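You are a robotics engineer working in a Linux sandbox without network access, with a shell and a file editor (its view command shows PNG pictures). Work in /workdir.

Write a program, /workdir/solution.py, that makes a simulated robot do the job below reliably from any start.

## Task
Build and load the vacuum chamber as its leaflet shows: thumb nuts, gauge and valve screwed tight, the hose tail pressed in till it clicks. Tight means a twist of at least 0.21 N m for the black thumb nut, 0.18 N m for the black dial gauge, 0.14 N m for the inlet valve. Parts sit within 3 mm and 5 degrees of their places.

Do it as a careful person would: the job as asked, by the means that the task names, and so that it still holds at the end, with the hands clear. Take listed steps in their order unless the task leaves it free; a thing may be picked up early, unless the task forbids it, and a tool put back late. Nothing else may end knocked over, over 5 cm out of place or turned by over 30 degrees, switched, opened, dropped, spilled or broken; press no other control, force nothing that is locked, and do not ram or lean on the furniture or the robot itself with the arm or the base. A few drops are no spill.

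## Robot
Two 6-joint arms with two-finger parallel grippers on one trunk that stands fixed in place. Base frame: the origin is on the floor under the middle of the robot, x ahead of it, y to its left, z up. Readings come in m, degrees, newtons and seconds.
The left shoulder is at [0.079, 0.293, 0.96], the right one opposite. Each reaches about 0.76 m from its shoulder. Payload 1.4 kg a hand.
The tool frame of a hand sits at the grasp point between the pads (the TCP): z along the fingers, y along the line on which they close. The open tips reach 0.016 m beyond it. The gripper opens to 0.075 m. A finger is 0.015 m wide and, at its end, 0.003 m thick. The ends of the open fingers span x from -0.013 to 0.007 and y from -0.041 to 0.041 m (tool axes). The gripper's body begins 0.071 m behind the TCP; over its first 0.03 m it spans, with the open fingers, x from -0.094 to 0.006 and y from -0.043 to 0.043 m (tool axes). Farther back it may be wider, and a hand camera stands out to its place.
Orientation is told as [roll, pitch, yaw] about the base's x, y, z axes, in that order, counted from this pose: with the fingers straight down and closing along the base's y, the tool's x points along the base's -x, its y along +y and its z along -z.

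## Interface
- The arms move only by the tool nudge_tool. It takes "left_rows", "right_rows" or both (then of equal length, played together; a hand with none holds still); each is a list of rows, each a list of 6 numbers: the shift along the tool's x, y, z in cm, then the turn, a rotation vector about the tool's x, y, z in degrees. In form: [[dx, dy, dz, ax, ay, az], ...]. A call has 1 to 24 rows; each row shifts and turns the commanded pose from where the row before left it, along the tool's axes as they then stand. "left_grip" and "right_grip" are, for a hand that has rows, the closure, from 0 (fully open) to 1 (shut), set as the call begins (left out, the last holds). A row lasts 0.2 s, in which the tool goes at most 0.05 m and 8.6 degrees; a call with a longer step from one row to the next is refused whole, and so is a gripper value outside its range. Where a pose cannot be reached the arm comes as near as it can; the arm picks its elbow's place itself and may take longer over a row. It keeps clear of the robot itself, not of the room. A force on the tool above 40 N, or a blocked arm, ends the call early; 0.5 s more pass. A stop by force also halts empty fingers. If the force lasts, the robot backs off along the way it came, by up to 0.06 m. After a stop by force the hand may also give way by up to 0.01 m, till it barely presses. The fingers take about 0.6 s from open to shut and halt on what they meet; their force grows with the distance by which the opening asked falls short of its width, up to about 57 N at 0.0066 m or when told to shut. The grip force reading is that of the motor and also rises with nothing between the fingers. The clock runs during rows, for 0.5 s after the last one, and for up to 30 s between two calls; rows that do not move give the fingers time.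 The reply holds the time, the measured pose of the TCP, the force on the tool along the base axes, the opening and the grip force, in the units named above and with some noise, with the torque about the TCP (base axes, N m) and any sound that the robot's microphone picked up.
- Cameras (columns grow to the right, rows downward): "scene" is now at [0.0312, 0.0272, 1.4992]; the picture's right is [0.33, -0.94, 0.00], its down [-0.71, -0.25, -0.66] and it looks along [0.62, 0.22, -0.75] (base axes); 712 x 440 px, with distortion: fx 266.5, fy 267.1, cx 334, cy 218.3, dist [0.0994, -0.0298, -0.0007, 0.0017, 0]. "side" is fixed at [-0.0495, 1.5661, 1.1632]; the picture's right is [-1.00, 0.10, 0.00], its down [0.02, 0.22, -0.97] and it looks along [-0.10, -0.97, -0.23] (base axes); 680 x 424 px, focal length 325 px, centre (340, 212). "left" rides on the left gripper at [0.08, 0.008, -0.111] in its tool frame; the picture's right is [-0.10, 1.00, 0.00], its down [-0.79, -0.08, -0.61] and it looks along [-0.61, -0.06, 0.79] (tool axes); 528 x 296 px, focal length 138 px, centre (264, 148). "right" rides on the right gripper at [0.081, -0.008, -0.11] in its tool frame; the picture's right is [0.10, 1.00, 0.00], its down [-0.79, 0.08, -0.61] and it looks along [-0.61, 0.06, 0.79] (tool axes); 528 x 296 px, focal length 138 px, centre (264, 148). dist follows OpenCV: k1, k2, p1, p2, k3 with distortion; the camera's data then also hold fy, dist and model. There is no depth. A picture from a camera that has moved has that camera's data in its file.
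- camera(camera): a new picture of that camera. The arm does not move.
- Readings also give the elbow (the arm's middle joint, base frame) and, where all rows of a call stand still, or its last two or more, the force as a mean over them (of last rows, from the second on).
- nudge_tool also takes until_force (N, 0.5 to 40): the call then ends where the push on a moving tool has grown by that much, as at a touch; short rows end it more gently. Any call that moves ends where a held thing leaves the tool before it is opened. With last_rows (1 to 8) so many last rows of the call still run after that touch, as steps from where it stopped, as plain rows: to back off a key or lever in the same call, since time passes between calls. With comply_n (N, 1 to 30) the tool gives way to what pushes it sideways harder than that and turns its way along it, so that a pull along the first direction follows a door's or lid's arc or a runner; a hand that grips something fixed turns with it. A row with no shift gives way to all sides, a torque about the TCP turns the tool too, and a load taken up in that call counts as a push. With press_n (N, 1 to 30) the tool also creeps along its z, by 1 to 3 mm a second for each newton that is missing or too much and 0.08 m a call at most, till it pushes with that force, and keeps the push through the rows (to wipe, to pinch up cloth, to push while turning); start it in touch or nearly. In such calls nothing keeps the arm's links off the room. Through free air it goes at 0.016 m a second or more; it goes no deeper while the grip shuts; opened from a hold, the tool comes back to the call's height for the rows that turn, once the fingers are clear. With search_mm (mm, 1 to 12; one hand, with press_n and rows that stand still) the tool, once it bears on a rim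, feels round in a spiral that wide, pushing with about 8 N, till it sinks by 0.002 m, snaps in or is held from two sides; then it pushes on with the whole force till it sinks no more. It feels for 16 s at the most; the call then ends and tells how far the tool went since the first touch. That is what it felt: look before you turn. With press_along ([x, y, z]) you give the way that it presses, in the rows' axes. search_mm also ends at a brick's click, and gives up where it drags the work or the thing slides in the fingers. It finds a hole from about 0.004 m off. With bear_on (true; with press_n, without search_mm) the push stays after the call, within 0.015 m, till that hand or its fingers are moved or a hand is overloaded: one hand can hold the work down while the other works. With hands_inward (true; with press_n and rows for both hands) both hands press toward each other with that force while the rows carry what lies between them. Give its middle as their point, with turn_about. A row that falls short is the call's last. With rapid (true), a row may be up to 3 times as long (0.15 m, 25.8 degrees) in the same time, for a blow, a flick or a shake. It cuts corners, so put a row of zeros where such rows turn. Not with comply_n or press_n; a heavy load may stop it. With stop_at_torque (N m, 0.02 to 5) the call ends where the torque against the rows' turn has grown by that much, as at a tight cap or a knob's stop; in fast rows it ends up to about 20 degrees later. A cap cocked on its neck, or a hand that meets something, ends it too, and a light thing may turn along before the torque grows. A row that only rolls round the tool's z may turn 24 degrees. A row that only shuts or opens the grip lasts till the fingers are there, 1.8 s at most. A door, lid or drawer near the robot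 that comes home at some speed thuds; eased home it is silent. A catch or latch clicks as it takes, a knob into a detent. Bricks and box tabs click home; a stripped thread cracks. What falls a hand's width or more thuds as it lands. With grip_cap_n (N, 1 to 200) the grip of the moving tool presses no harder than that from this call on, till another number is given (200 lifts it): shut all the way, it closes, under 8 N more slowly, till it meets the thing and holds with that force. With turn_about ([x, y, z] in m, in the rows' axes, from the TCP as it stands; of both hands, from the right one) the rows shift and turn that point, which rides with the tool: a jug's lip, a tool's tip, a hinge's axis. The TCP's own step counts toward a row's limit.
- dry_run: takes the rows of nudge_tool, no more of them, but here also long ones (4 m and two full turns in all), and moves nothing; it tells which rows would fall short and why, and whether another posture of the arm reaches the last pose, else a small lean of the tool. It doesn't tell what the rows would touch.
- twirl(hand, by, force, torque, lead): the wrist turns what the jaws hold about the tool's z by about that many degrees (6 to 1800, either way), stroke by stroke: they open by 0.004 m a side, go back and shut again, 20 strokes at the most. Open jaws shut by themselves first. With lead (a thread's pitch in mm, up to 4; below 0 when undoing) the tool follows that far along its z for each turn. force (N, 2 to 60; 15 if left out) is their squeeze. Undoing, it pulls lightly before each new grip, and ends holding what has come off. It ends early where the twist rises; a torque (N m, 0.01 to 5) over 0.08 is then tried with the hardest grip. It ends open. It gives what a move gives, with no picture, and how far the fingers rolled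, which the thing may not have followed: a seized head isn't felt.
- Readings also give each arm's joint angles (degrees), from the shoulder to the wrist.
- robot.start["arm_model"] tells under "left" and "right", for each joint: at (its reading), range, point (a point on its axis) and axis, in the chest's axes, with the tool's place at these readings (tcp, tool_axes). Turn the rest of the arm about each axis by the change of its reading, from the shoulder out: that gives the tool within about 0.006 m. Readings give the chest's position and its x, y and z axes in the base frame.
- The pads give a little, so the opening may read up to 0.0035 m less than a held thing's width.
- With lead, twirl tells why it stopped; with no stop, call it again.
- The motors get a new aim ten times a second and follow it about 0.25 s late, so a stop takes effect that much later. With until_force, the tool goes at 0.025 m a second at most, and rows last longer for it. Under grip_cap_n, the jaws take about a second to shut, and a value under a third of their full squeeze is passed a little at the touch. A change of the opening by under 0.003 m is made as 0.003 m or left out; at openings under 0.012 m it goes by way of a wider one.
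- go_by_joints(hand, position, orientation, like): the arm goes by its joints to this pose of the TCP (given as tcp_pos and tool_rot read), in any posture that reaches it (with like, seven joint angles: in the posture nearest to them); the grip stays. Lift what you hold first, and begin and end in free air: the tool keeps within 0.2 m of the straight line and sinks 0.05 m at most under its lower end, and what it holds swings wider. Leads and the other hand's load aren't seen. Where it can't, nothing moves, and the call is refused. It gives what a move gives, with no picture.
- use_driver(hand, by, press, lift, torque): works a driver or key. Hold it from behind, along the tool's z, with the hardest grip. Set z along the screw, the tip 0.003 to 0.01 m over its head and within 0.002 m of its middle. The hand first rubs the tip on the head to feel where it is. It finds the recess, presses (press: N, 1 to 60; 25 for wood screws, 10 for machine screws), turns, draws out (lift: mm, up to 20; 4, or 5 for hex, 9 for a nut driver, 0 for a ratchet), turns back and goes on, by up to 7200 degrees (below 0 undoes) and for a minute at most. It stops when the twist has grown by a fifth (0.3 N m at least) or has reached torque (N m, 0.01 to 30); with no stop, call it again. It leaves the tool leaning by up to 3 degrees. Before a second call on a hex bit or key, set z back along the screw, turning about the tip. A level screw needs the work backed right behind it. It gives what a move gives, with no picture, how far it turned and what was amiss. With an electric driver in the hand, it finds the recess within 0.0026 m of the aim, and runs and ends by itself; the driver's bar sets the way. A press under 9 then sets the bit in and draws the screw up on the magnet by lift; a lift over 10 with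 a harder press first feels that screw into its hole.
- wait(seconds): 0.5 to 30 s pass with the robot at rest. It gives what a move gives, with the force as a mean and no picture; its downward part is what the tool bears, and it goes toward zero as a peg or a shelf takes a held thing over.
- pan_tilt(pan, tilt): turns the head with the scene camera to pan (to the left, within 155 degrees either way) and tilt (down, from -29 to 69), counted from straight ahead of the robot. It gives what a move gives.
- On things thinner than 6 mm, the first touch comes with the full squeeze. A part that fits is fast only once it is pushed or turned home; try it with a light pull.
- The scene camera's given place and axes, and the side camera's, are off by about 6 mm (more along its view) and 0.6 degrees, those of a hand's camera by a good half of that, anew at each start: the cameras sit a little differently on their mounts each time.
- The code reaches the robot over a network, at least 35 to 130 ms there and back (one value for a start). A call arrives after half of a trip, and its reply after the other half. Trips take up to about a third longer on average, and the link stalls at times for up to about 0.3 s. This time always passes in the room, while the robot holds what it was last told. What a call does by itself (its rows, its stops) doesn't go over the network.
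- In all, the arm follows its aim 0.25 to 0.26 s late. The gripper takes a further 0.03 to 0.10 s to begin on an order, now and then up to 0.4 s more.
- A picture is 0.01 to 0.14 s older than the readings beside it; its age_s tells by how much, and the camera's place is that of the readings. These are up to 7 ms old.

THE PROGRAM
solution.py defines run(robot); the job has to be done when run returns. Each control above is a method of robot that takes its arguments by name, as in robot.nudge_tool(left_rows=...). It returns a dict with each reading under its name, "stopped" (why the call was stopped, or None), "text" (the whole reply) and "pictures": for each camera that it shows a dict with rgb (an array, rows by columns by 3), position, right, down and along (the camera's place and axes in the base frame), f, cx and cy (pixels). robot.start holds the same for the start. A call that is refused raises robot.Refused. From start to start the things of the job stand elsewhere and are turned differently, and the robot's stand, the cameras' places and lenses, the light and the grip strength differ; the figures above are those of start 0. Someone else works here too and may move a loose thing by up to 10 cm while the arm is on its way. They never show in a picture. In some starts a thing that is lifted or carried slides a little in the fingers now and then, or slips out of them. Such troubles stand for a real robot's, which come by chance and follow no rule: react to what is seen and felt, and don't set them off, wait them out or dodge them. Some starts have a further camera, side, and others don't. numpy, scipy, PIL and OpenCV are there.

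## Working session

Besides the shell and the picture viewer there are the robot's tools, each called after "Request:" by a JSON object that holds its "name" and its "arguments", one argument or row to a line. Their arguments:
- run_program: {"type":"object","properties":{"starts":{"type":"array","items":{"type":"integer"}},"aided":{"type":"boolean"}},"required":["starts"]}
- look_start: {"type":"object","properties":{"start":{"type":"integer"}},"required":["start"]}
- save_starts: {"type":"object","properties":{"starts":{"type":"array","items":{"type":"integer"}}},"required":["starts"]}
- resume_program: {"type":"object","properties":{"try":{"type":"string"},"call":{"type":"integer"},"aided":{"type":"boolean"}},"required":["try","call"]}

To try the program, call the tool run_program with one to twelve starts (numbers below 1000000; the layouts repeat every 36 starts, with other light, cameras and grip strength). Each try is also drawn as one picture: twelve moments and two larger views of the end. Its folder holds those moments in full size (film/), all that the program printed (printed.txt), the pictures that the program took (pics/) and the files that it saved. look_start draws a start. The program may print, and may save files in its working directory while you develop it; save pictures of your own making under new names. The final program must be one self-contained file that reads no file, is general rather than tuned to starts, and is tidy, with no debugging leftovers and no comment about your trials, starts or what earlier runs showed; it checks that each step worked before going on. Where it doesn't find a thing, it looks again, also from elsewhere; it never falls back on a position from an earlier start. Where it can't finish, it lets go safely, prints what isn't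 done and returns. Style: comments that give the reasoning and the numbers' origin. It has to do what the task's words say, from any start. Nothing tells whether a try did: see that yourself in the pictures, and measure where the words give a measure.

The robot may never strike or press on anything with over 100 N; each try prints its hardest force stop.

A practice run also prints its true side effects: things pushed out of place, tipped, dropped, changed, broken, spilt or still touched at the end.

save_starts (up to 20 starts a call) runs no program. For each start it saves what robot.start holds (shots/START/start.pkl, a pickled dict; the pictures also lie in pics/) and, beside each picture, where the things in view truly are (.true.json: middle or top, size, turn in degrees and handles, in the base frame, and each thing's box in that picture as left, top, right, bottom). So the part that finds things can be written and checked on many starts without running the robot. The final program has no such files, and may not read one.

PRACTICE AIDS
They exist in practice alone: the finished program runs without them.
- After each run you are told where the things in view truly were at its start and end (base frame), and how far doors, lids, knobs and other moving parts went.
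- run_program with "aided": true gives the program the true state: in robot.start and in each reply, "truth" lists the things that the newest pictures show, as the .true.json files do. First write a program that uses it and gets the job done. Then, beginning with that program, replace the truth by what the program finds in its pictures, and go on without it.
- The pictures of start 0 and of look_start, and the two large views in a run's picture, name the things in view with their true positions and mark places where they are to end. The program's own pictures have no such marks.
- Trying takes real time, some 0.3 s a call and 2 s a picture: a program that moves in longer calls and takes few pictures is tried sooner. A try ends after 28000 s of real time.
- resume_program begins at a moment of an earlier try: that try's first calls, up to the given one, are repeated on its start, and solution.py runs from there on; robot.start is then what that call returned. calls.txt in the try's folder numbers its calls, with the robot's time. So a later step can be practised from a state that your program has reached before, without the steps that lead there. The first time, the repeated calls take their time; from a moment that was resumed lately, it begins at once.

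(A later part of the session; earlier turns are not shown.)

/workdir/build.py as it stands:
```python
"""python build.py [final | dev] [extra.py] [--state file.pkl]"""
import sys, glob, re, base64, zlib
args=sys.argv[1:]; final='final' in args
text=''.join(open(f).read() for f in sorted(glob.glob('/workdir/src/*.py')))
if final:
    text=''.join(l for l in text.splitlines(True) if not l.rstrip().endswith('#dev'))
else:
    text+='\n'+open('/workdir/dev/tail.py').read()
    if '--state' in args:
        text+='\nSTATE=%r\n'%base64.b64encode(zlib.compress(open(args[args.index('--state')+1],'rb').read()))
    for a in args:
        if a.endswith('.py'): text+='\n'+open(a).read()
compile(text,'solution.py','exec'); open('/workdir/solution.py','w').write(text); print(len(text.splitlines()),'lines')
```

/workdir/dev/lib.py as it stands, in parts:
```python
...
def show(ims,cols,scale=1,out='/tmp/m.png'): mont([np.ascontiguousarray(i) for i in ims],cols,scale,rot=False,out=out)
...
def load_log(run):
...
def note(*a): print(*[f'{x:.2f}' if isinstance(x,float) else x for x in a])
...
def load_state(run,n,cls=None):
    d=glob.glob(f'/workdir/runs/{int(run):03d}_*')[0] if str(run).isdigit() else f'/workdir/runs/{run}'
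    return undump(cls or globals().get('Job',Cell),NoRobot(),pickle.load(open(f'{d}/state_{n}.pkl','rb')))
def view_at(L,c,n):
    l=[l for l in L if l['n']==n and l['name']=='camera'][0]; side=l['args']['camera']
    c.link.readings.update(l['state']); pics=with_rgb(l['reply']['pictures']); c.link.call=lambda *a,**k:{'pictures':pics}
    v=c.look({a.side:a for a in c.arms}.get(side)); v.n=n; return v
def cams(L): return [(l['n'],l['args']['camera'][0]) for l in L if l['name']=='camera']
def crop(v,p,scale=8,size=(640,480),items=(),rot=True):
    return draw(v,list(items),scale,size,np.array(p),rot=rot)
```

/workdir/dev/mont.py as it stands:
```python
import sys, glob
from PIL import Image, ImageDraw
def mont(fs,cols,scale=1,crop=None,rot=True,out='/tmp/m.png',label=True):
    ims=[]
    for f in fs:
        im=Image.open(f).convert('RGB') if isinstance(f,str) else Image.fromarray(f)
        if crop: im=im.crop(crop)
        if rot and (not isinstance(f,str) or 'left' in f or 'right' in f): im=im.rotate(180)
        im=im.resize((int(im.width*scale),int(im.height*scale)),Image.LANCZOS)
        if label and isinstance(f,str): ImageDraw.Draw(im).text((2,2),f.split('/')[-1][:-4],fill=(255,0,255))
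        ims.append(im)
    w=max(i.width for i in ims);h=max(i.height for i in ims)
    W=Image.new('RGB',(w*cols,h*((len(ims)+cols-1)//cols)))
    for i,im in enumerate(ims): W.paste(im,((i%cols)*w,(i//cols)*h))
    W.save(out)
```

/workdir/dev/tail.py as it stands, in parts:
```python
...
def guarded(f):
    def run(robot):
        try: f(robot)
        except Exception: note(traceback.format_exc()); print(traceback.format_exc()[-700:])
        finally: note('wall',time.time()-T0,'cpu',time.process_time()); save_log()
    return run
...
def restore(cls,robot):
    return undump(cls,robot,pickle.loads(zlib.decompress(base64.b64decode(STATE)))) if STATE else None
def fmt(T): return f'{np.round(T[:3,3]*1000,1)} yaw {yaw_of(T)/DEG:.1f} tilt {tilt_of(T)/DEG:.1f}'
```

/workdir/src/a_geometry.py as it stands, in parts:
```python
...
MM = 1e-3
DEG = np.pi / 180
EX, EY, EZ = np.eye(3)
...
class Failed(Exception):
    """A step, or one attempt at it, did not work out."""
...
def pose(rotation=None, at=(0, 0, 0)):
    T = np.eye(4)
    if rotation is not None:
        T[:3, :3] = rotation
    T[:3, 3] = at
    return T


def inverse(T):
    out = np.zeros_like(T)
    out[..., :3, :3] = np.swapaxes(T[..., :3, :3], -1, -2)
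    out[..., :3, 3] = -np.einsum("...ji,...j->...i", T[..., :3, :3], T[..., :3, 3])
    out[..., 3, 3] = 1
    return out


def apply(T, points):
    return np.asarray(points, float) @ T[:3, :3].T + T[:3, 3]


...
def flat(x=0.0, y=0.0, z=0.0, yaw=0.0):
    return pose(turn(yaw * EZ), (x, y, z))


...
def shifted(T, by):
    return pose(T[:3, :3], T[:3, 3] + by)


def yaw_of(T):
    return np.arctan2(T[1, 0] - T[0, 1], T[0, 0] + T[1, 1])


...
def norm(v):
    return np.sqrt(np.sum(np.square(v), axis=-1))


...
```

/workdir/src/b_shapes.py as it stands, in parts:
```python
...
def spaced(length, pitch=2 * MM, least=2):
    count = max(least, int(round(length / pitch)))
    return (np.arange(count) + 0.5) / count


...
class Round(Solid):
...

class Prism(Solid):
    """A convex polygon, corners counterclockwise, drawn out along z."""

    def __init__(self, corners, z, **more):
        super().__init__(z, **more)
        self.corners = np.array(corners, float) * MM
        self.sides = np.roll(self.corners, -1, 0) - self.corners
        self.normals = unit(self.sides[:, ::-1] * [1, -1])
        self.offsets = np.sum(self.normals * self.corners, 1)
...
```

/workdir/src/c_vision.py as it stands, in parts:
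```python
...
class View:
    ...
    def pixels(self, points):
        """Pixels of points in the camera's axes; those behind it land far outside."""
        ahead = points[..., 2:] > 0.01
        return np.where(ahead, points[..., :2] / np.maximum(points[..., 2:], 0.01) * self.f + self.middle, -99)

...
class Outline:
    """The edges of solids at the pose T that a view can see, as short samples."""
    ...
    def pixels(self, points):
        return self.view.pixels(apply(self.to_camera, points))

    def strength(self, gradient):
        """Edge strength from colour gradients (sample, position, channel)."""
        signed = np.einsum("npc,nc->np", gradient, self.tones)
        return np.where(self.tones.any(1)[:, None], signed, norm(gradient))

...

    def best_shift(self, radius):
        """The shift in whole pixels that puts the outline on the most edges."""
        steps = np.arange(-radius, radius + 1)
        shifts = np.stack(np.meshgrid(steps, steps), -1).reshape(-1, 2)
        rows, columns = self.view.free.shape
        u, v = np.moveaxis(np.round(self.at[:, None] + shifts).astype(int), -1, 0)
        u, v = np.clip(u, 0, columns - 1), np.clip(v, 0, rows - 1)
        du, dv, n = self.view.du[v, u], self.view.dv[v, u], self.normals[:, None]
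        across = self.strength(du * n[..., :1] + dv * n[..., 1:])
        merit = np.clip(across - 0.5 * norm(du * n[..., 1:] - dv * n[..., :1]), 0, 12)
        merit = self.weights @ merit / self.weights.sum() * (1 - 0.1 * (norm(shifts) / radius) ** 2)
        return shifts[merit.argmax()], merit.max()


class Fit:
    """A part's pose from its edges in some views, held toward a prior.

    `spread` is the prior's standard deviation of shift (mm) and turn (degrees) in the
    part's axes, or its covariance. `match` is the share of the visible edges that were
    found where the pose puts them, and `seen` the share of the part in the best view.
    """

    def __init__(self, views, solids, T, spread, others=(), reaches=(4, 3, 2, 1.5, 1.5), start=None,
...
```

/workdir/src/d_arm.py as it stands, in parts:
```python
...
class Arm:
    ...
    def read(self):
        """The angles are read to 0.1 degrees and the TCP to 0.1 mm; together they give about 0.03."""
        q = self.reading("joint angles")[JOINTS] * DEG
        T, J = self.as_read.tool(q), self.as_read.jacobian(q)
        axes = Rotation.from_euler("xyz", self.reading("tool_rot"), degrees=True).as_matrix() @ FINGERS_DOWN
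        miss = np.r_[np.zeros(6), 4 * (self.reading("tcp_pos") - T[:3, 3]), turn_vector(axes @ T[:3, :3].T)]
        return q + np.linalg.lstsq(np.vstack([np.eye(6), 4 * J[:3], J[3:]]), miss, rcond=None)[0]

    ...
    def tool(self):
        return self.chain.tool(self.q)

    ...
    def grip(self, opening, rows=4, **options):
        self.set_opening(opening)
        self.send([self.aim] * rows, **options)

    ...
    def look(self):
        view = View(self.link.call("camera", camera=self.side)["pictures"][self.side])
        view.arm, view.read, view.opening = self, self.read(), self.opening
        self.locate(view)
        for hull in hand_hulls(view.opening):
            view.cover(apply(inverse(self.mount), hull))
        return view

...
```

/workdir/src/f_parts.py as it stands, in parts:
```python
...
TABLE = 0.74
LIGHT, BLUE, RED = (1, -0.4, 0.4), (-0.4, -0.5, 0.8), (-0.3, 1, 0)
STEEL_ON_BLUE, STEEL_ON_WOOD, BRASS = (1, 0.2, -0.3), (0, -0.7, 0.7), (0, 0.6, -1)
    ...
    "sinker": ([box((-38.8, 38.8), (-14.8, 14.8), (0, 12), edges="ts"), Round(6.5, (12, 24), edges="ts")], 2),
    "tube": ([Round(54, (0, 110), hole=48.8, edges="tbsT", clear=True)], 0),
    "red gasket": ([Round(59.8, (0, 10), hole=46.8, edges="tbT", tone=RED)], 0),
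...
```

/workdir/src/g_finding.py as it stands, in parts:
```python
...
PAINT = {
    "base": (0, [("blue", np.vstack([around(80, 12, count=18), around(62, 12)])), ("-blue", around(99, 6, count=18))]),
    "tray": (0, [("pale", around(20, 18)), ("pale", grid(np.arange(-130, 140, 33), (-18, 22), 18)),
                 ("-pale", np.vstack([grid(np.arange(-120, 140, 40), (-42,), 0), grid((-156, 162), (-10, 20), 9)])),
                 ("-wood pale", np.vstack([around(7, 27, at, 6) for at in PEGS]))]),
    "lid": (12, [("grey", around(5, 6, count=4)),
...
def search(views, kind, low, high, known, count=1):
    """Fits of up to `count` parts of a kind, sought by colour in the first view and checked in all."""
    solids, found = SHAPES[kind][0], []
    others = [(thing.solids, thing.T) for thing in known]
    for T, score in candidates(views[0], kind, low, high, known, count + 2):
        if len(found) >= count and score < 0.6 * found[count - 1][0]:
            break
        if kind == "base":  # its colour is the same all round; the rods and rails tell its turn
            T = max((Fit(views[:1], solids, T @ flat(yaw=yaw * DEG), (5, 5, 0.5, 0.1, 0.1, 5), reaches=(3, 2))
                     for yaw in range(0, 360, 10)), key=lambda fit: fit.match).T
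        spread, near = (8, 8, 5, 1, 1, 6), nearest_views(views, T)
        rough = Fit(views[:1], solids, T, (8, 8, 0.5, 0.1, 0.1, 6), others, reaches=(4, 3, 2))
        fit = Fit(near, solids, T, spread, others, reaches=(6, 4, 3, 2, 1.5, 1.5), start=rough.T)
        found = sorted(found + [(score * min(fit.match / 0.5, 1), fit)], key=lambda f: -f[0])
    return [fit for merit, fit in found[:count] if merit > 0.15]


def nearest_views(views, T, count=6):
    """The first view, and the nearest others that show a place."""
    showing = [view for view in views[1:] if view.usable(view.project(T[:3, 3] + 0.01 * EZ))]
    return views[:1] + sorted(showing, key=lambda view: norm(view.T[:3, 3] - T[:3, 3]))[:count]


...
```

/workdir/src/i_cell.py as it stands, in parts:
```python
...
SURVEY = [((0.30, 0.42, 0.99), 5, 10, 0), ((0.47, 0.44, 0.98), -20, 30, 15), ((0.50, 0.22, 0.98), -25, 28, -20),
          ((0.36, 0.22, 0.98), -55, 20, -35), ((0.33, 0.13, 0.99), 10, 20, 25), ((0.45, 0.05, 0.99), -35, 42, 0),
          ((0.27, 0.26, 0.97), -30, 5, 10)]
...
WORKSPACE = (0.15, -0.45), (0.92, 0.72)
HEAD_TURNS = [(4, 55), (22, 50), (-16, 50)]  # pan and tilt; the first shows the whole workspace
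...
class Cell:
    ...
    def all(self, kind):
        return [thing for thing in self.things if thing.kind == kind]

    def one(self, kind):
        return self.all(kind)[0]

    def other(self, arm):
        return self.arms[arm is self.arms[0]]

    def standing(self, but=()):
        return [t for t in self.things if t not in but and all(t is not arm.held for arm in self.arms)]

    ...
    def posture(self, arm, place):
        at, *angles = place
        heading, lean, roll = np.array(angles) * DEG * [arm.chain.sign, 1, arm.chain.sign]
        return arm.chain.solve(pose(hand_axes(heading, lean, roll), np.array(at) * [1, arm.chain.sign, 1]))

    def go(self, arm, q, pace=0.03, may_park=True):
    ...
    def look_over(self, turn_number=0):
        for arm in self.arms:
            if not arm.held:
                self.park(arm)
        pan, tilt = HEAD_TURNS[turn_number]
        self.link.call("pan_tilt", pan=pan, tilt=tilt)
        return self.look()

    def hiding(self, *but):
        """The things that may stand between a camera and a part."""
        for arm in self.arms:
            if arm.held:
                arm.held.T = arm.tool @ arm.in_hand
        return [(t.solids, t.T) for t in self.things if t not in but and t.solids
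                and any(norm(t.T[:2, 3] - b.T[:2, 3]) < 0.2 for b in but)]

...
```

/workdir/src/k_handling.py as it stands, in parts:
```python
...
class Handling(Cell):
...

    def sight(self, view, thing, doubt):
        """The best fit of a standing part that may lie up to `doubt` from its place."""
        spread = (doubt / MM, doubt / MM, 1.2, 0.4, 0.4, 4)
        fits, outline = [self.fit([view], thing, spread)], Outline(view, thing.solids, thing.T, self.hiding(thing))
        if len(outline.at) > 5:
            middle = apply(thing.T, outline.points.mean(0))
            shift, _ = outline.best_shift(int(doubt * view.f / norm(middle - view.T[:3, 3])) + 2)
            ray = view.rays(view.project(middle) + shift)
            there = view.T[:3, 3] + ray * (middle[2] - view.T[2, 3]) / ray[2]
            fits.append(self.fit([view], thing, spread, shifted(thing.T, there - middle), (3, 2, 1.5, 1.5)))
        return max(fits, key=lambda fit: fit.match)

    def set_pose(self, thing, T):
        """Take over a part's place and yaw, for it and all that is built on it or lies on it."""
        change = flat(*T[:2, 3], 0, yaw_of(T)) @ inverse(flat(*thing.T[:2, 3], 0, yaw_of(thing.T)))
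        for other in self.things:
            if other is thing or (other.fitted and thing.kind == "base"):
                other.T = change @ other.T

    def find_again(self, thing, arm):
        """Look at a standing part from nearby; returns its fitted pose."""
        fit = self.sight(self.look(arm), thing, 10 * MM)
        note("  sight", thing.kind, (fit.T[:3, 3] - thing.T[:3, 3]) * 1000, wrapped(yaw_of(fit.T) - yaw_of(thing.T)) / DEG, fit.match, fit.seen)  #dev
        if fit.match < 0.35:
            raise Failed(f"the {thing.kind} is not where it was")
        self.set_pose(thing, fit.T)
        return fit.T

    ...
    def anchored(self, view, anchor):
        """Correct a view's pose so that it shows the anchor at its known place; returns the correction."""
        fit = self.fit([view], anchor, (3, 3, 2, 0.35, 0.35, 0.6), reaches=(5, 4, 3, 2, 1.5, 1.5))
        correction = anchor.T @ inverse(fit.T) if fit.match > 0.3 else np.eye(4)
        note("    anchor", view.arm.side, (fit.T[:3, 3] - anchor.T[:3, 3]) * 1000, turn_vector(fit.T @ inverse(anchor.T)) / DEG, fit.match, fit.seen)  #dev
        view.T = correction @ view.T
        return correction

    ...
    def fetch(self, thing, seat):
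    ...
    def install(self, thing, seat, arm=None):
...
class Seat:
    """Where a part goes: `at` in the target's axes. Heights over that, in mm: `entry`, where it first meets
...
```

View /tmp/m.png

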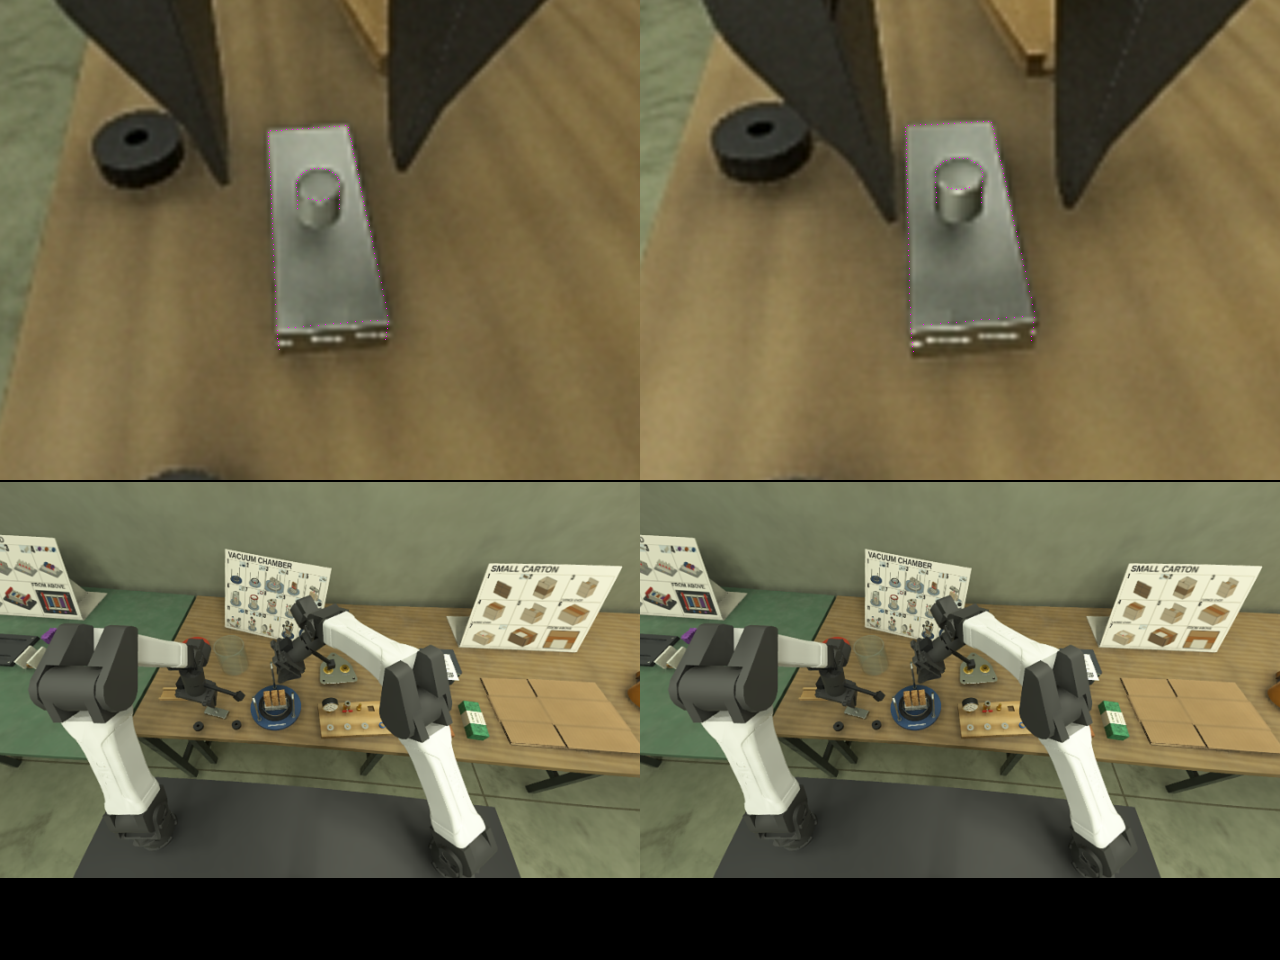

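```bash
cd /workdir && cat > dev/t5.py <<'E'
def _t(robot):
    c=restore(Handling,robot); l,r=c.arms; base=c.one('base'); cradle=c.one('cradle'); B=c.all('blank')
    s=c.one('sinker'); seat=Seat(cradle,(0,0,78),6,30,1,30)
    for k in range(3):
        try: arm=c.fetch(s,seat); break
        except Failed as e:
            note('FAILED',e); l.held=None; l.grip(.05); s.T=flat(*s.T[:2,3],TABLE,yaw_of(s.T)-7*DEG)
    for k in range(1): c.look(arm); c.look(c.other(arm))
    c.install(s,seat,arm)
run=guarded(_t)
E
python build.py dev/t5.py --state runs/019_start0/state_333.pkl
```

```text
1968 lines
```

Request:
{"name": "resume_program", "arguments": {
  "try": "019_start0",
  "call": 333
}}

```text
start 0: the program ran to its end; ended at 604 s after 38 calls; force stops 0; side effects: none; picture: runs/020_start0/film.png
truly, at the start (base frame, m): chamber base middle [0.515, 0.11, 0.82], turned -83.0 degrees; flat black gasket middle [0.462, 0.455, 0.754], turned -86.0 degrees; red rim gasket middle [0.682, 0.48, 0.745], turned -173.0 degrees; clear chamber tube middle [0.613, 0.297, 0.795], turned 98.0 degrees; white blank cradle middle [0.496, 0.261, 0.75], turned -155.0 degrees; steel sinker weight middle [0.4, 0.31, 0.752], turned -95.0 degrees; chamber lid middle [0.621, -0.1, 0.76], turned -80.0 degrees; maple pen blank middle [0.449, -0.217, 0.785], turned -82.0 degrees; maple pen blank middle [0.455, -0.261, 0.785], turned -82.0 degrees; maple pen blank middle [0.461, -0.306, 0.785], turned -82.0 degrees; wide steel washer middle [0.363, -0.077, 0.767], turned -82.0 degrees; wide steel washer middle [0.37, -0.133, 0.767], turned -82.0 degrees; wide steel washer middle [0.378, -0.188, 0.767], turned -82.0 degrees; blue sealing ring middle [0.386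, -0.244, 0.767], turned -82.0 degrees; blue sealing ring middle [0.393, -0.299, 0.767], turned -82.0 degrees; black thumb nut middle [0.343, 0.351, 0.747], turned 45.0 degrees
truly, at the end (base frame, m): chamber base middle [0.436, 0.111, 0.82], turned -79.0 degrees; flat black gasket middle [0.437, 0.111, 0.755], turned -136.0 degrees; red rim gasket middle [0.682, 0.48, 0.745], turned -173.0 degrees; clear chamber tube middle [0.613, 0.297, 0.795], turned 98.0 degrees; white blank cradle middle [0.435, 0.11, 0.763], turned 101.0 degrees; steel sinker weight middle [0.434, 0.108, 0.842], turned 100.0 degrees; chamber lid middle [0.621, -0.1, 0.76], turned -80.0 degrees; maple pen blank middle [0.431, 0.133, 0.797], turned 12.0 degrees; maple pen blank middle [0.436, 0.11, 0.797], turned 11.0 degrees; maple pen blank middle [0.44, 0.086, 0.797], turned 13.0 degrees; wide steel washer middle [0.362, -0.077, 0.767], turned -82.0 degrees; wide steel washer middle [0.37, -0.133, 0.767], turned -82.0 degrees; wide steel washer middle [0.378, -0.188, 0.767], turned -82.0 degrees; blue sealing ring middle [0.385, -0.244, 0.767], turned -82.0 degrees; blue sealing ring middle [0.393, -0.299, 0.767], turned -82.0 degrees; black thumb nut middle [0.343, 0.351, 0.747], turned 45.0 degrees
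```

```bash
cd /workdir && grep -v anchor runs/020_start0/notes.txt | cut -c1-200
```

```text
 333 PLAN sinker left 1.12 12.00 [0. 0.]
 336   sight sinker [ 0.78  1.63 -0.46] -0.14 0.93 0.93
 338   sight sinker [ 0.44 -0.79  0.24] 0.20 0.78 0.93
 340   at grasp [-1.06 -0.42 -0.08] [-0.14 -0.14 -0.22]
 341   opening 29.70 34.7
 343   hold [-0.76 -0.83  0.85] [-0.04  0.51  0.24] 0.87 0.64 29.70 [ 0.15 -0.3  -0.13 -0.35 -0.07  0.19]
 343 CHECKPOINT took sinker wall 102 clock 553.90
 348   watch 2.80 False [ -44.75 -205.1   114.66]
 351     held [ 0.66 -0.59 -0.52] [-0.36 -0.27  0.4 ] 0.81 0.63
 352 CHECKPOINT over sinker wall 134 clock 585.70
 356     target [-0.46  0.34 -0.02] 0.55 0.29
 356     held [-0.61  1.    0.85] [-0.24  0.08  0.55] 0.77 0.65
 356     miss [-0.49 -0.38] -1.11 askew 0.61 above 12.61
 363     target [0.1  0.19 0.  ] 0.62 0.27
 363     held [-0.2   0.19  0.07] [0.58 0.19 0.07] 0.76 0.66
 363     miss [ 0.22 -0.31] -0.47 askew 0.39 above 4.17
 363 CHECKPOINT lined up sinker wall 143 clock 592.80
 365     under 3.78 at [-0.42 -0.13  0.1 ]
 366     down [ 0.02 -0.57  0.48] [-0.08 -0.05  0.13]
 371   SITS sinker [ 0.09 -1.52  0.39] [-1.38  1.85  0.19] 0.63 0.93
 371 CHECKPOINT done sinker wall 155 clock 603.30
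 371 wall 155.08 cpu 2.81
```

```bash
cd /workdir && cat > /tmp/a.py <<'E'
exec(open('/workdir/dev/lib.py').read())
L=load_log(20); c=load_state(20,363,Handling); s=c.one('sinker'); base=c.one('base'); print(cams(L)[-6:])
V=[view_at(L,c,n) for n in (362,363)]
corr=[c.anchored(v,base) for v in V]; l=c.arms[0]
items=[(s.solids,corr[0]@l.tool@l.in_hand)]+[(b.solids,b.T) for b in c.all('blank')]
ims=[crop(v,items[0][1][:3,3],6,(640,480),items) for v in V]
c=load_state(20,371,Handling); s=c.one('sinker'); base=c.one('base')
V=[view_at(L,c,n) for n in (370,371)]
corr=[c.anchored(v,base) for v in V]; print(fmt(inverse(base.T)@c.one('cradle').T),fmt(inverse(base.T)@s.T))
ims+=[crop(v,s.T[:3,3],6,(640,480),[(s.solids,s.T)]) for v in V]
show(ims,2)
E
python /tmp/a.py
```

```text
[(355, 'l'), (356, 'r'), (362, 'l'), (363, 'r'), (370, 'l'), (371, 'r')]
    anchor left [-0.08  0.51  0.24] [-0.09  0.45  0.28] 0.91 0.62
    anchor right [ 1.02 -0.65  1.75] [ 1.   -0.26 -0.13] 0.78 0.26
    anchor left [-0.37  0.25  0.26] [-0.14  0.5   0.24] 0.91 0.63
    anchor right [ 1.21 -0.63  1.56] [ 0.94 -0.3  -0.16] 0.79 0.27
[ 0.3 -0.9 13.2] yaw -0.3 tilt 0.3 [ 0.8 -1.  91.2] yaw -0.3 tilt 0.3
```

View /tmp/m.png

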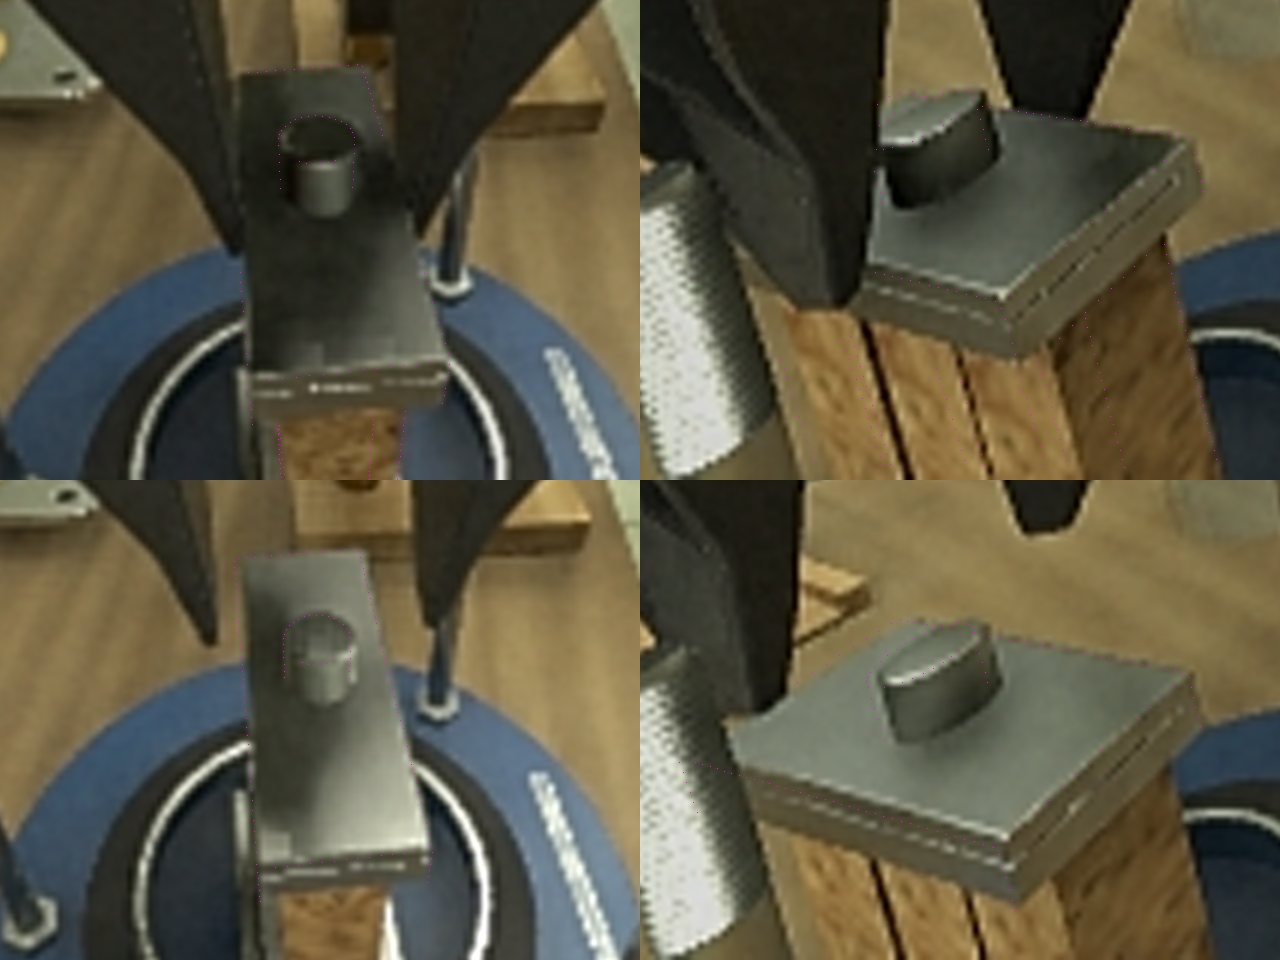

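```bash
cd /workdir
cat > dev/t5.py <<'E'
def _t(robot):
    c=restore(Handling,robot); l,r=c.arms; base=c.one('base'); cradle=c.one('cradle'); B=c.all('blank')
    c.install(c.one('tube'),Seat(base,(0,0,16.8),9.5,155,2.2))
    g=c.one('red gasket'); seat=Seat(c.one('tube'),(0,0,104),6,50,1)
    arm=c.fetch(g,seat); c.look(arm); c.look(c.other(arm))
    c.install(g,seat,arm)
run=guarded(_t)
E
python build.py dev/t5.py --state runs/020_start0/state_371.pkl
```

```text
1965 lines
```

Request:
{"name": "resume_program", "arguments": {
  "try": "020_start0",
  "call": 371
}}

```text
start 0: the program ran to its end; ended at 612 s after 3 calls; force stops 0; side effects: none; picture: runs/021_start0/film.png
truly, at the start (base frame, m): chamber base middle [0.515, 0.11, 0.82], turned -83.0 degrees; flat black gasket middle [0.462, 0.455, 0.754], turned -86.0 degrees; red rim gasket middle [0.682, 0.48, 0.745], turned -173.0 degrees; clear chamber tube middle [0.613, 0.297, 0.795], turned 98.0 degrees; white blank cradle middle [0.496, 0.261, 0.75], turned -155.0 degrees; steel sinker weight middle [0.4, 0.31, 0.752], turned -95.0 degrees; chamber lid middle [0.621, -0.1, 0.76], turned -80.0 degrees; maple pen blank middle [0.449, -0.217, 0.785], turned -82.0 degrees; maple pen blank middle [0.455, -0.261, 0.785], turned -82.0 degrees; maple pen blank middle [0.461, -0.306, 0.785], turned -82.0 degrees; wide steel washer middle [0.363, -0.077, 0.767], turned -82.0 degrees; wide steel washer middle [0.37, -0.133, 0.767], turned -82.0 degrees; wide steel washer middle [0.378, -0.188, 0.767], turned -82.0 degrees; blue sealing ring middle [0.386, -0.244, 0.767], turned -82.0 degrees; blue sealing ring middle [0.393, -0.299, 0.767], turned -82.0 degrees; black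 thumb nut middle [0.343, 0.351, 0.747], turned 45.0 degrees
truly, at the end (base frame, m): chamber base middle [0.436, 0.111, 0.82], turned -79.0 degrees; flat black gasket middle [0.437, 0.111, 0.755], turned -136.0 degrees; red rim gasket middle [0.682, 0.48, 0.745], turned -173.0 degrees; clear chamber tube middle [0.682, 0.313, 0.795], turned 98.0 degrees; white blank cradle middle [0.435, 0.11, 0.763], turned 101.0 degrees; steel sinker weight middle [0.434, 0.108, 0.842], turned 100.0 degrees; chamber lid middle [0.621, -0.1, 0.76], turned -80.0 degrees; maple pen blank middle [0.431, 0.133, 0.797], turned 12.0 degrees; maple pen blank middle [0.436, 0.11, 0.797], turned 11.0 degrees; maple pen blank middle [0.44, 0.086, 0.797], turned 13.0 degrees; wide steel washer middle [0.362, -0.077, 0.767], turned -82.0 degrees; wide steel washer middle [0.37, -0.133, 0.767], turned -82.0 degrees; wide steel washer middle [0.378, -0.188, 0.767], turned -82.0 degrees; blue sealing ring middle [0.385, -0.244, 0.767], turned -82.0 degrees; blue sealing ring middle [0.393, -0.299, 0.767], turned -82.0 degrees; black thumb nut middle [0.343, 0.351, 0.747], turned 45.0 degrees
nstall(c.one('tube'),Seat(base,(0,0,16.8),9.5,155,2.2))
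    ~~~~~~~~~^^^^^^^^^^^^^^^^^^^^^^^^^^^^^^^^^^^^^^^^^^^^^^^^^
  File "solution.py", line 1887, in install
    arm = arm or self.fetch(thing, seat)
                 ~~~~~~~~~~^^^^^^^^^^^^^
  File "solution.py", line 1874, in fetch
    self.take(plan, thing, seat.lift)
    ~~~~~~~~~^^^^^^^^^^^^^^^^^^^^^^^^
  File "solution.py", line 1713, in take
    T = self.reach_for(arm, thing, grip, plan.yaws[0], rise)
  File "solution.py", line 1694, in reach_for
    T = self.find_again(thing, arm)
  File "solution.py", line 1683, in find_again
    raise Failed(f"the {thing.kind} is not where it was")
<run_path>.Failed: the tube is not where it was
```

```bash
cd /workdir && grep -v anchor runs/021_start0/notes.txt | cut -c1-200
```

```text
 371 PLAN tube left 0.80 30.00 [100. 150.]
 374   sight tube [0.98 5.25 0.32] -0.00 0.12 0.88
 374 Traceback (most recent call last):
  File "solution.py", line 1932, in run
    try: f(robot)
         ~^^^^^^^
  File "solution.py", line 1961, in _t
    c.install(c.one('tube'),Seat(base,(0,0,16.8),9.5,155,2.2))
    ~~~~~~~~~^^^^^^^^^^^^^^^^^^^^^^^^^^^^^^^^^^^^^^^^^^^^^^^^^
  File "solution.py", line 1887, in install
    arm = arm or self.fetch(thing, seat)
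                 ~~~~~~~~~~^^^^^^^^^^^^^
  File "solution.py", line 1874, in fetch
    self.take(plan, thing, seat.lift)
    ~~~~~~~~~^^^^^^^^^^^^^^^^^^^^^^^^
  File "solution.py", line 1713, in take
    T = self.reach_for(arm, thing, grip, plan.yaws[0], rise)
  File "solution.py", line 1694, in reach_for
    T = self.find_again(thing, arm)
  File "solution.py", line 1683, in find_again
    raise Failed(f"the {thing.kind} is not where it was")
<run_path>.Failed: the tube is not where it was

 374 wall 72.40 cpu 0.81
```

```bash
cd /workdir && python - <<'E'
p='src/g_finding.py'; s=open(p).read()
s=s.replace("""        spread, near = (8, 8, 5, 1, 1, 6), nearest_views(views, T)
        rough = Fit(views[:1], solids, T, (8, 8, 0.5, 0.1, 0.1, 6), others, reaches=(4, 3, 2))
        fit = Fit(near, solids, T, spread, others, reaches=(6, 4, 3, 2, 1.5, 1.5), start=rough.T)
""","""        fit = Fit(views[:1], solids, T, (8, 8, 0.5, 0.1, 0.1, 6), others, reaches=(4, 3, 2, 1.5))
        if len(views) > 1:
            fit = Fit(nearest_views(views, T), solids, T, (8, 8, 5, 1, 1, 6), others,
                      reaches=(6, 4, 3, 2, 1.5, 1.5), start=fit.T)
""")
open(p,'w').write(s)
p='src/i_cell.py'; s=open(p).read()
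s=s.replace('''    def hiding(self''','''    def lookouts(self):
        """Ever new pictures of the table: from the head, then from the hands."""
        for turn_number in range(len(HEAD_TURNS)):
            yield self.look_over(turn_number)
        for arm in self.arms:
            if not arm.held:
                for place in SURVEY[1:6:2]:
                    self.go(arm, self.posture(arm, place), 0.035)
                    yield self.look(arm)

    def locate(self, thing):
        """Find a part that has been moved or has fallen."""
        known = [t for t in self.standing([thing]) if t.solids]
        for view in self.lookouts():
            for fit in search([view], thing.kind, *WORKSPACE, known):
                note("  located", thing.kind, fmt(fit.T), fit.match)  #dev
                thing.T = fit.T
                return
        raise Failed(f"the {thing.kind} is not to be found")

    def hiding(self''')
open(p,'w').write(s)
E
cat > dev/t5.py <<'E'
def retry(c,thing,seat,stop=False):
    for k in range(3):
        try:
            arm=c.fetch(thing,seat); break
        except Failed as e:
            note('FAILED',e)
            for a in c.arms:
                if a.held: a.held=None; a.grip(.05)
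            c.locate(thing)
    if not stop: c.install(thing,seat,arm)
    return arm
def _t(robot):
    c=restore(Handling,robot); l,r=c.arms; base=c.one('base'); cradle=c.one('cradle'); B=c.all('blank')
    retry(c,c.one('tube'),Seat(base,(0,0,16.8),9.5,155,2.2))
    retry(c,c.one('red gasket'),Seat(c.one('tube'),(0,0,104),6,50,1))
run=guarded(_t)
E
python build.py dev/t5.py --state runs/020_start0/state_371.pkl
```

```text
1995 lines
```

Request:
{"name": "resume_program", "arguments": {
  "try": "020_start0",
  "call": 371
}}

```text
start 0: the program ran to its end; ended at 651 s after 20 calls; force stops 0; side effects: none; picture: runs/022_start0/film.png
truly, at the start (base frame, m): chamber base middle [0.515, 0.11, 0.82], turned -83.0 degrees; flat black gasket middle [0.462, 0.455, 0.754], turned -86.0 degrees; red rim gasket middle [0.682, 0.48, 0.745], turned -173.0 degrees; clear chamber tube middle [0.613, 0.297, 0.795], turned 98.0 degrees; white blank cradle middle [0.496, 0.261, 0.75], turned -155.0 degrees; steel sinker weight middle [0.4, 0.31, 0.752], turned -95.0 degrees; chamber lid middle [0.621, -0.1, 0.76], turned -80.0 degrees; maple pen blank middle [0.449, -0.217, 0.785], turned -82.0 degrees; maple pen blank middle [0.455, -0.261, 0.785], turned -82.0 degrees; maple pen blank middle [0.461, -0.306, 0.785], turned -82.0 degrees; wide steel washer middle [0.363, -0.077, 0.767], turned -82.0 degrees; wide steel washer middle [0.37, -0.133, 0.767], turned -82.0 degrees; wide steel washer middle [0.378, -0.188, 0.767], turned -82.0 degrees; blue sealing ring middle [0.386, -0.244, 0.767], turned -82.0 degrees; blue sealing ring middle [0.393, -0.299, 0.767], turned -82.0 degrees; black thumb nut middle [0.343, 0.351, 0.747], turned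 45.0 degrees
truly, at the end (base frame, m): chamber base middle [0.436, 0.111, 0.82], turned -79.0 degrees; flat black gasket middle [0.437, 0.111, 0.755], turned -136.0 degrees; red rim gasket middle [0.682, 0.48, 0.745], turned -173.0 degrees; clear chamber tube middle [0.682, 0.313, 0.795], turned 98.0 degrees; white blank cradle middle [0.435, 0.11, 0.763], turned 101.0 degrees; steel sinker weight middle [0.434, 0.108, 0.842], turned 100.0 degrees; chamber lid middle [0.621, -0.1, 0.76], turned -80.0 degrees; maple pen blank middle [0.431, 0.133, 0.797], turned 12.0 degrees; maple pen blank middle [0.436, 0.11, 0.797], turned 11.0 degrees; maple pen blank middle [0.44, 0.086, 0.797], turned 13.0 degrees; wide steel washer middle [0.362, -0.077, 0.767], turned -82.0 degrees; wide steel washer middle [0.37, -0.133, 0.767], turned -82.0 degrees; wide steel washer middle [0.378, -0.188, 0.767], turned -82.0 degrees; blue sealing ring middle [0.385, -0.244, 0.767], turned -82.0 degrees; blue sealing ring middle [0.393, -0.299, 0.767], turned -82.0 degrees; black thumb nut middle [0.343, 0.351, 0.747], turned 45.0 degrees
Traceback (most recent call last):
  File "solution.py", line 1953, in run
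    try: f(robot)
         ~^^^^^^^
  File "solution.py", line 1993, in _t
    retry(c,c.one('tube'),Seat(base,(0,0,16.8),9.5,155,2.2))
    ~~~~~^^^^^^^^^^^^^^^^^^^^^^^^^^^^^^^^^^^^^^^^^^^^^^^^^^^
  File "solution.py", line 1989, in retry
    if not stop: c.install(thing,seat,arm)
                                      ^^^
UnboundLocalError: cannot access local variable 'arm' where it is not associated with a value
```

```bash
cd /workdir && grep -v anchor runs/022_start0/notes.txt | cut -c1-200
```

```text
 371 PLAN tube left 0.80 30.00 [100. 150.]
 374   sight tube [ 7.15  3.34 -0.91] -0.00 0.09 0.88
 374 FAILED the tube is not where it was
 379   located tube [693.3 326.3 740. ] yaw -0.0 tilt 0.0 0.35
 379 PLAN tube left 1.49 42.00 [110. 150.]
 381   sight tube [ 1.59 -4.61  1.36] 0.00 0.35 0.81
 383   sight tube [ 2.06 -1.87 -0.27] -0.00 0.35 0.77
 383 FAILED the tube is not where it was
 386   located tube [660.9 309.  740. ] yaw -0.0 tilt 0.0 0.37
 386 PLAN tube left 1.12 36.00 [100. 150.]
 388   sight tube [4.55 7.64 0.36] -0.00 0.25 0.85
 388 FAILED the tube is not where it was
 391   located tube [671.  313.8 740. ] yaw 0.0 tilt 0.0 0.46
 391 Traceback (most recent call last):
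  File "solution.py", line 1953, in run
    try: f(robot)
         ~^^^^^^^
  File "solution.py", line 1993, in _t
    retry(c,c.one('tube'),Seat(base,(0,0,16.8),9.5,155,2.2))
    ~~~~~^^^^^^^^^^^^^^^^^^^^^^^^^^^^^^^^^^^^^^^^^^^^^^^^^^^
  File "solution.py", line 1989, in retry
    if not stop: c.install(thing,seat,arm)
                                      ^^^
UnboundLocalError: cannot access local variable 'arm' where it is not associated with a value

 391 wall 30.21 cpu 2.50
```

```bash
cd /workdir && cat > /tmp/a.py <<'E'
exec(open('/workdir/dev/lib.py').read())
L=load_log(22); c=load_state(20,371,Handling); s=c.one('tube'); print(cams(L))
T=flat(.682,.313,.74)
V=[view_at(L,c,n) for n in (374,381,383,379)]
ims=[crop(v,T[:3,3]+.06*EZ,2,(640,480),[(s.solids,T)]) for v in V[:3]]+[crop(V[3],T[:3,3]+.06*EZ,6,(640,480),[(s.solids,T)],rot=False)]
for v in V: f=Fit([v],s.solids,T,(4,4,1,.3,.3,1)); print(fmt(f.T),f.match)
show(ims,2)
E
python /tmp/a.py
```

```text
[(374, 'l'), (379, 's'), (381, 'l'), (383, 'l'), (386, 's'), (388, 'l'), (391, 's')]
[680.  317.1 739.2] yaw -0.0 tilt 0.1 0.47670374396617565
[683.5 313.8 739.7] yaw -0.0 tilt 0.2 0.20335343503778006
[679.8 314.7 739.8] yaw 0.0 tilt 0.2 0.32748831359876746
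[679.1 317.6 740.1] yaw 0.0 tilt 0.0 0.5491454014045023
```

View /tmp/m.png

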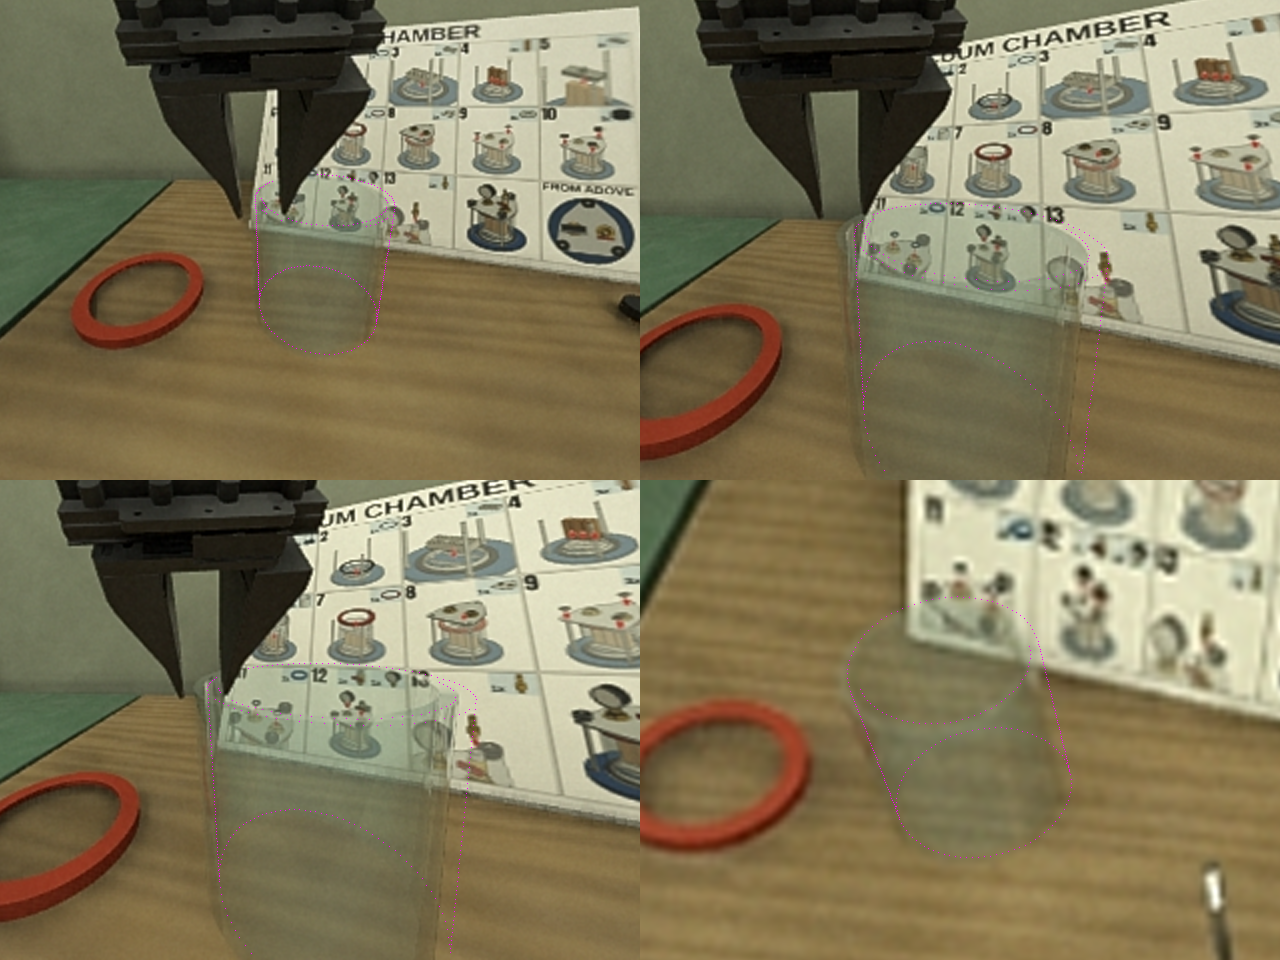

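```bash
cd /workdir && python - <<'E'
p='src/b_shapes.py'; s=open(p).read()
s=s.replace('''class Prism(Solid):''','''class Glass(Round):
    """A clear tube. Each wall that the eye looks through adds to its tint: those steps are its edges."""

    def edges(self, eye):
        a = 2 * np.pi * spaced(1, 1 / 120)
        out = np.column_stack([np.cos(a), np.sin(a), 0 * a])
        near = out @ eye > self.radius
        for z, upward in ((self.high, 1), (self.low, -1)):
            radius = np.where(near == (upward * (eye[2] - z) > 0), self.hole, self.radius)
            yield np.column_stack([radius[:, None] * out + z * EZ, np.cross(EZ, out), 0 * out - upward * EZ, 1 + 0 * a])
        yield from super().edges(eye)


class Prism(Solid):''')
open(p,'w').write(s)
p='src/f_parts.py'; s=open(p).read()
s=s.replace('[Round(54, (0, 110), hole=48.8, edges="tbsT", clear=True)]','[Glass(54, (0, 110), hole=48.8, edges="s", tone=HAZE, clear=True)]')
s=s.replace("LIGHT, BLUE, RED = (1, -0.4, 0.4), (-0.4, -0.5, 0.8), (-0.3, 1, 0)","LIGHT, BLUE, RED, HAZE = (1, -0.4, 0.4), (-0.4, -0.5, 0.8), (-0.3, 1, 0), (0, -1, 0.4)")
open(p,'w').write(s)
p='src/c_vision.py'; s=open(p).read()
a=s.index('    def best_shift'); b=s.index('class Fit:')
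s=s[:a]+'''    def evidence(self, at):
        """How well edges run through the samples if they lay at these pixels (sample, trial, 2)."""
        rows, columns = self.view.free.shape
        u, v = np.moveaxis(np.round(at).astype(int), -1, 0)
        u, v = np.clip(u, 0, columns - 1), np.clip(v, 0, rows - 1)
        du, dv, n = self.view.du[v, u], self.view.dv[v, u], self.normals[:, None]
        across = self.strength(du * n[..., :1] + dv * n[..., 1:])
        merit = np.clip(across - 0.5 * np.abs(self.strength(du * n[..., 1:] - dv * n[..., :1])), 0, 8)
        return self.weights @ merit / self.weights.sum()

    def best_shift(self, radius):
        """The shift in whole pixels that puts the outline on the most edges."""
        steps = np.arange(-radius, radius + 1)
        shifts = np.stack(np.meshgrid(steps, steps), -1).reshape(-1, 2)
        merit = self.evidence(self.at[:, None] + shifts) * (1 - 0.1 * (norm(shifts) / radius) ** 2)
        return shifts[merit.argmax()], merit.max()

    def best_slide(self, T, radius):
        """The same for a level shift of the part, which stands at T, by up to `radius`."""
        pixel = norm(apply(self.to_camera, self.points.mean(0))) / self.view.f
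        steps = np.linspace(-radius, radius, 2 * int(min(radius / pixel, 25)) + 3)
        shifts = np.stack(np.meshgrid(steps, steps, 0), -1).reshape(-1, 3)
        merit = self.evidence(self.pixels(self.points[:, None] + shifts @ T[:3, :3]))
        merit *= 1 - 0.1 * (norm(shifts) / radius) ** 2
        return shifts[merit.argmax()], merit.max()


'''+s[b:]
open(p,'w').write(s)
p='src/k_handling.py'; s=open(p).read()
a=s.index('    def sight(self'); b=s.index('    def set_pose')
s=s[:a]+'''    def sight(self, view, thing, doubt, turns=(0,)):
        """The best fit of a standing part that may lie up to `doubt` from its place, and turned."""
        trials, others = [], self.hiding(thing)
        for angle in turns:
            T = flat(*thing.T[:3, 3], angle) @ pose(thing.T[:3, :3])
            outline = Outline(view, thing.solids, T, others)
            if len(outline.at) > 5:
                shift, merit = outline.best_slide(T, doubt)
                trials.append((merit, shifted(T, shift)))
        starts = [T for _, T in sorted(trials, key=lambda trial: -trial[0])[:3]] + [thing.T]
        return max((self.fit([view], thing, (5, 5, 1.2, 0.4, 0.4, 5), T, (3, 3, 2, 1.5, 1.5)) for T in starts),
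                   key=lambda fit: fit.match)

'''+s[b:]
s=s.replace("def find_again(self, thing, arm):","def find_again(self, thing, arm, doubt=8 * MM):").replace("self.sight(self.look(arm), thing, 10 * MM)","self.sight(self.look(arm), thing, doubt)")
s=s.replace("""        T = self.find_again(thing, arm)
        frame""","""        T = self.find_again(thing, arm, 25 * MM if thing.kind in PAINT else 10 * MM)
        frame""")
open(p,'w').write(s)
E
cat > /tmp/a.py <<'E'
exec(open('/workdir/dev/lib.py').read())
import time
L=load_log(22); c=load_state(20,371,Handling); s=c.one('tube')
V=[view_at(L,c,n) for n in (374,381,383,388,379,386,391)]
ims=[]
for v in V:
    s.T=flat(.693,.326,.74); t=time.time(); f=c.sight(v,s,.025); print(fmt(f.T),round(f.match,2),round(time.time()-t,2))
    ims.append(crop(v,f.T[:3,3]+.07*EZ,3,(640,480),[(s.solids,f.T)]))
    s.T=flat(.62,.25,.74); f=c.sight(v,s,.025); print('   false',round(f.match,2))
for v in V[4:]: print([fmt(f.T) for f in search([v],'tube',*WORKSPACE,[t for t in c.standing([s]) if t.solids])])
show(ims[1:3],2)
E
python /tmp/a.py
```

```text
[679.4 317.5 740. ] yaw 0.0 tilt 0.0 0.13 0.08
   false 0.01
[682.6 318.6 739. ] yaw 0.0 tilt 0.1 0.09 0.12
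   false 0.02
[685.4 316.3 739.7] yaw 0.0 tilt 0.1 0.09 0.13
   false 0.07
[680.4 320.2 740.4] yaw 0.0 tilt 0.0 0.11 0.08
   false 0.02
[679.9 317.5 740. ] yaw 0.0 tilt 0.0 0.22 0.05
   false 0.06
[679.1 318.6 739.9] yaw 0.0 tilt 0.0 0.21 0.05
   false 0.05
[679.5 317.8 739.9] yaw 0.0 tilt 0.0 0.26 0.06
   false 0.06
['[680.4 317.8 739.9] yaw 0.0 tilt 0.0']
['[680.1 318.8 739.9] yaw 0.0 tilt 0.0']
['[680.5 317.9 739.9] yaw -0.0 tilt 0.0']
```

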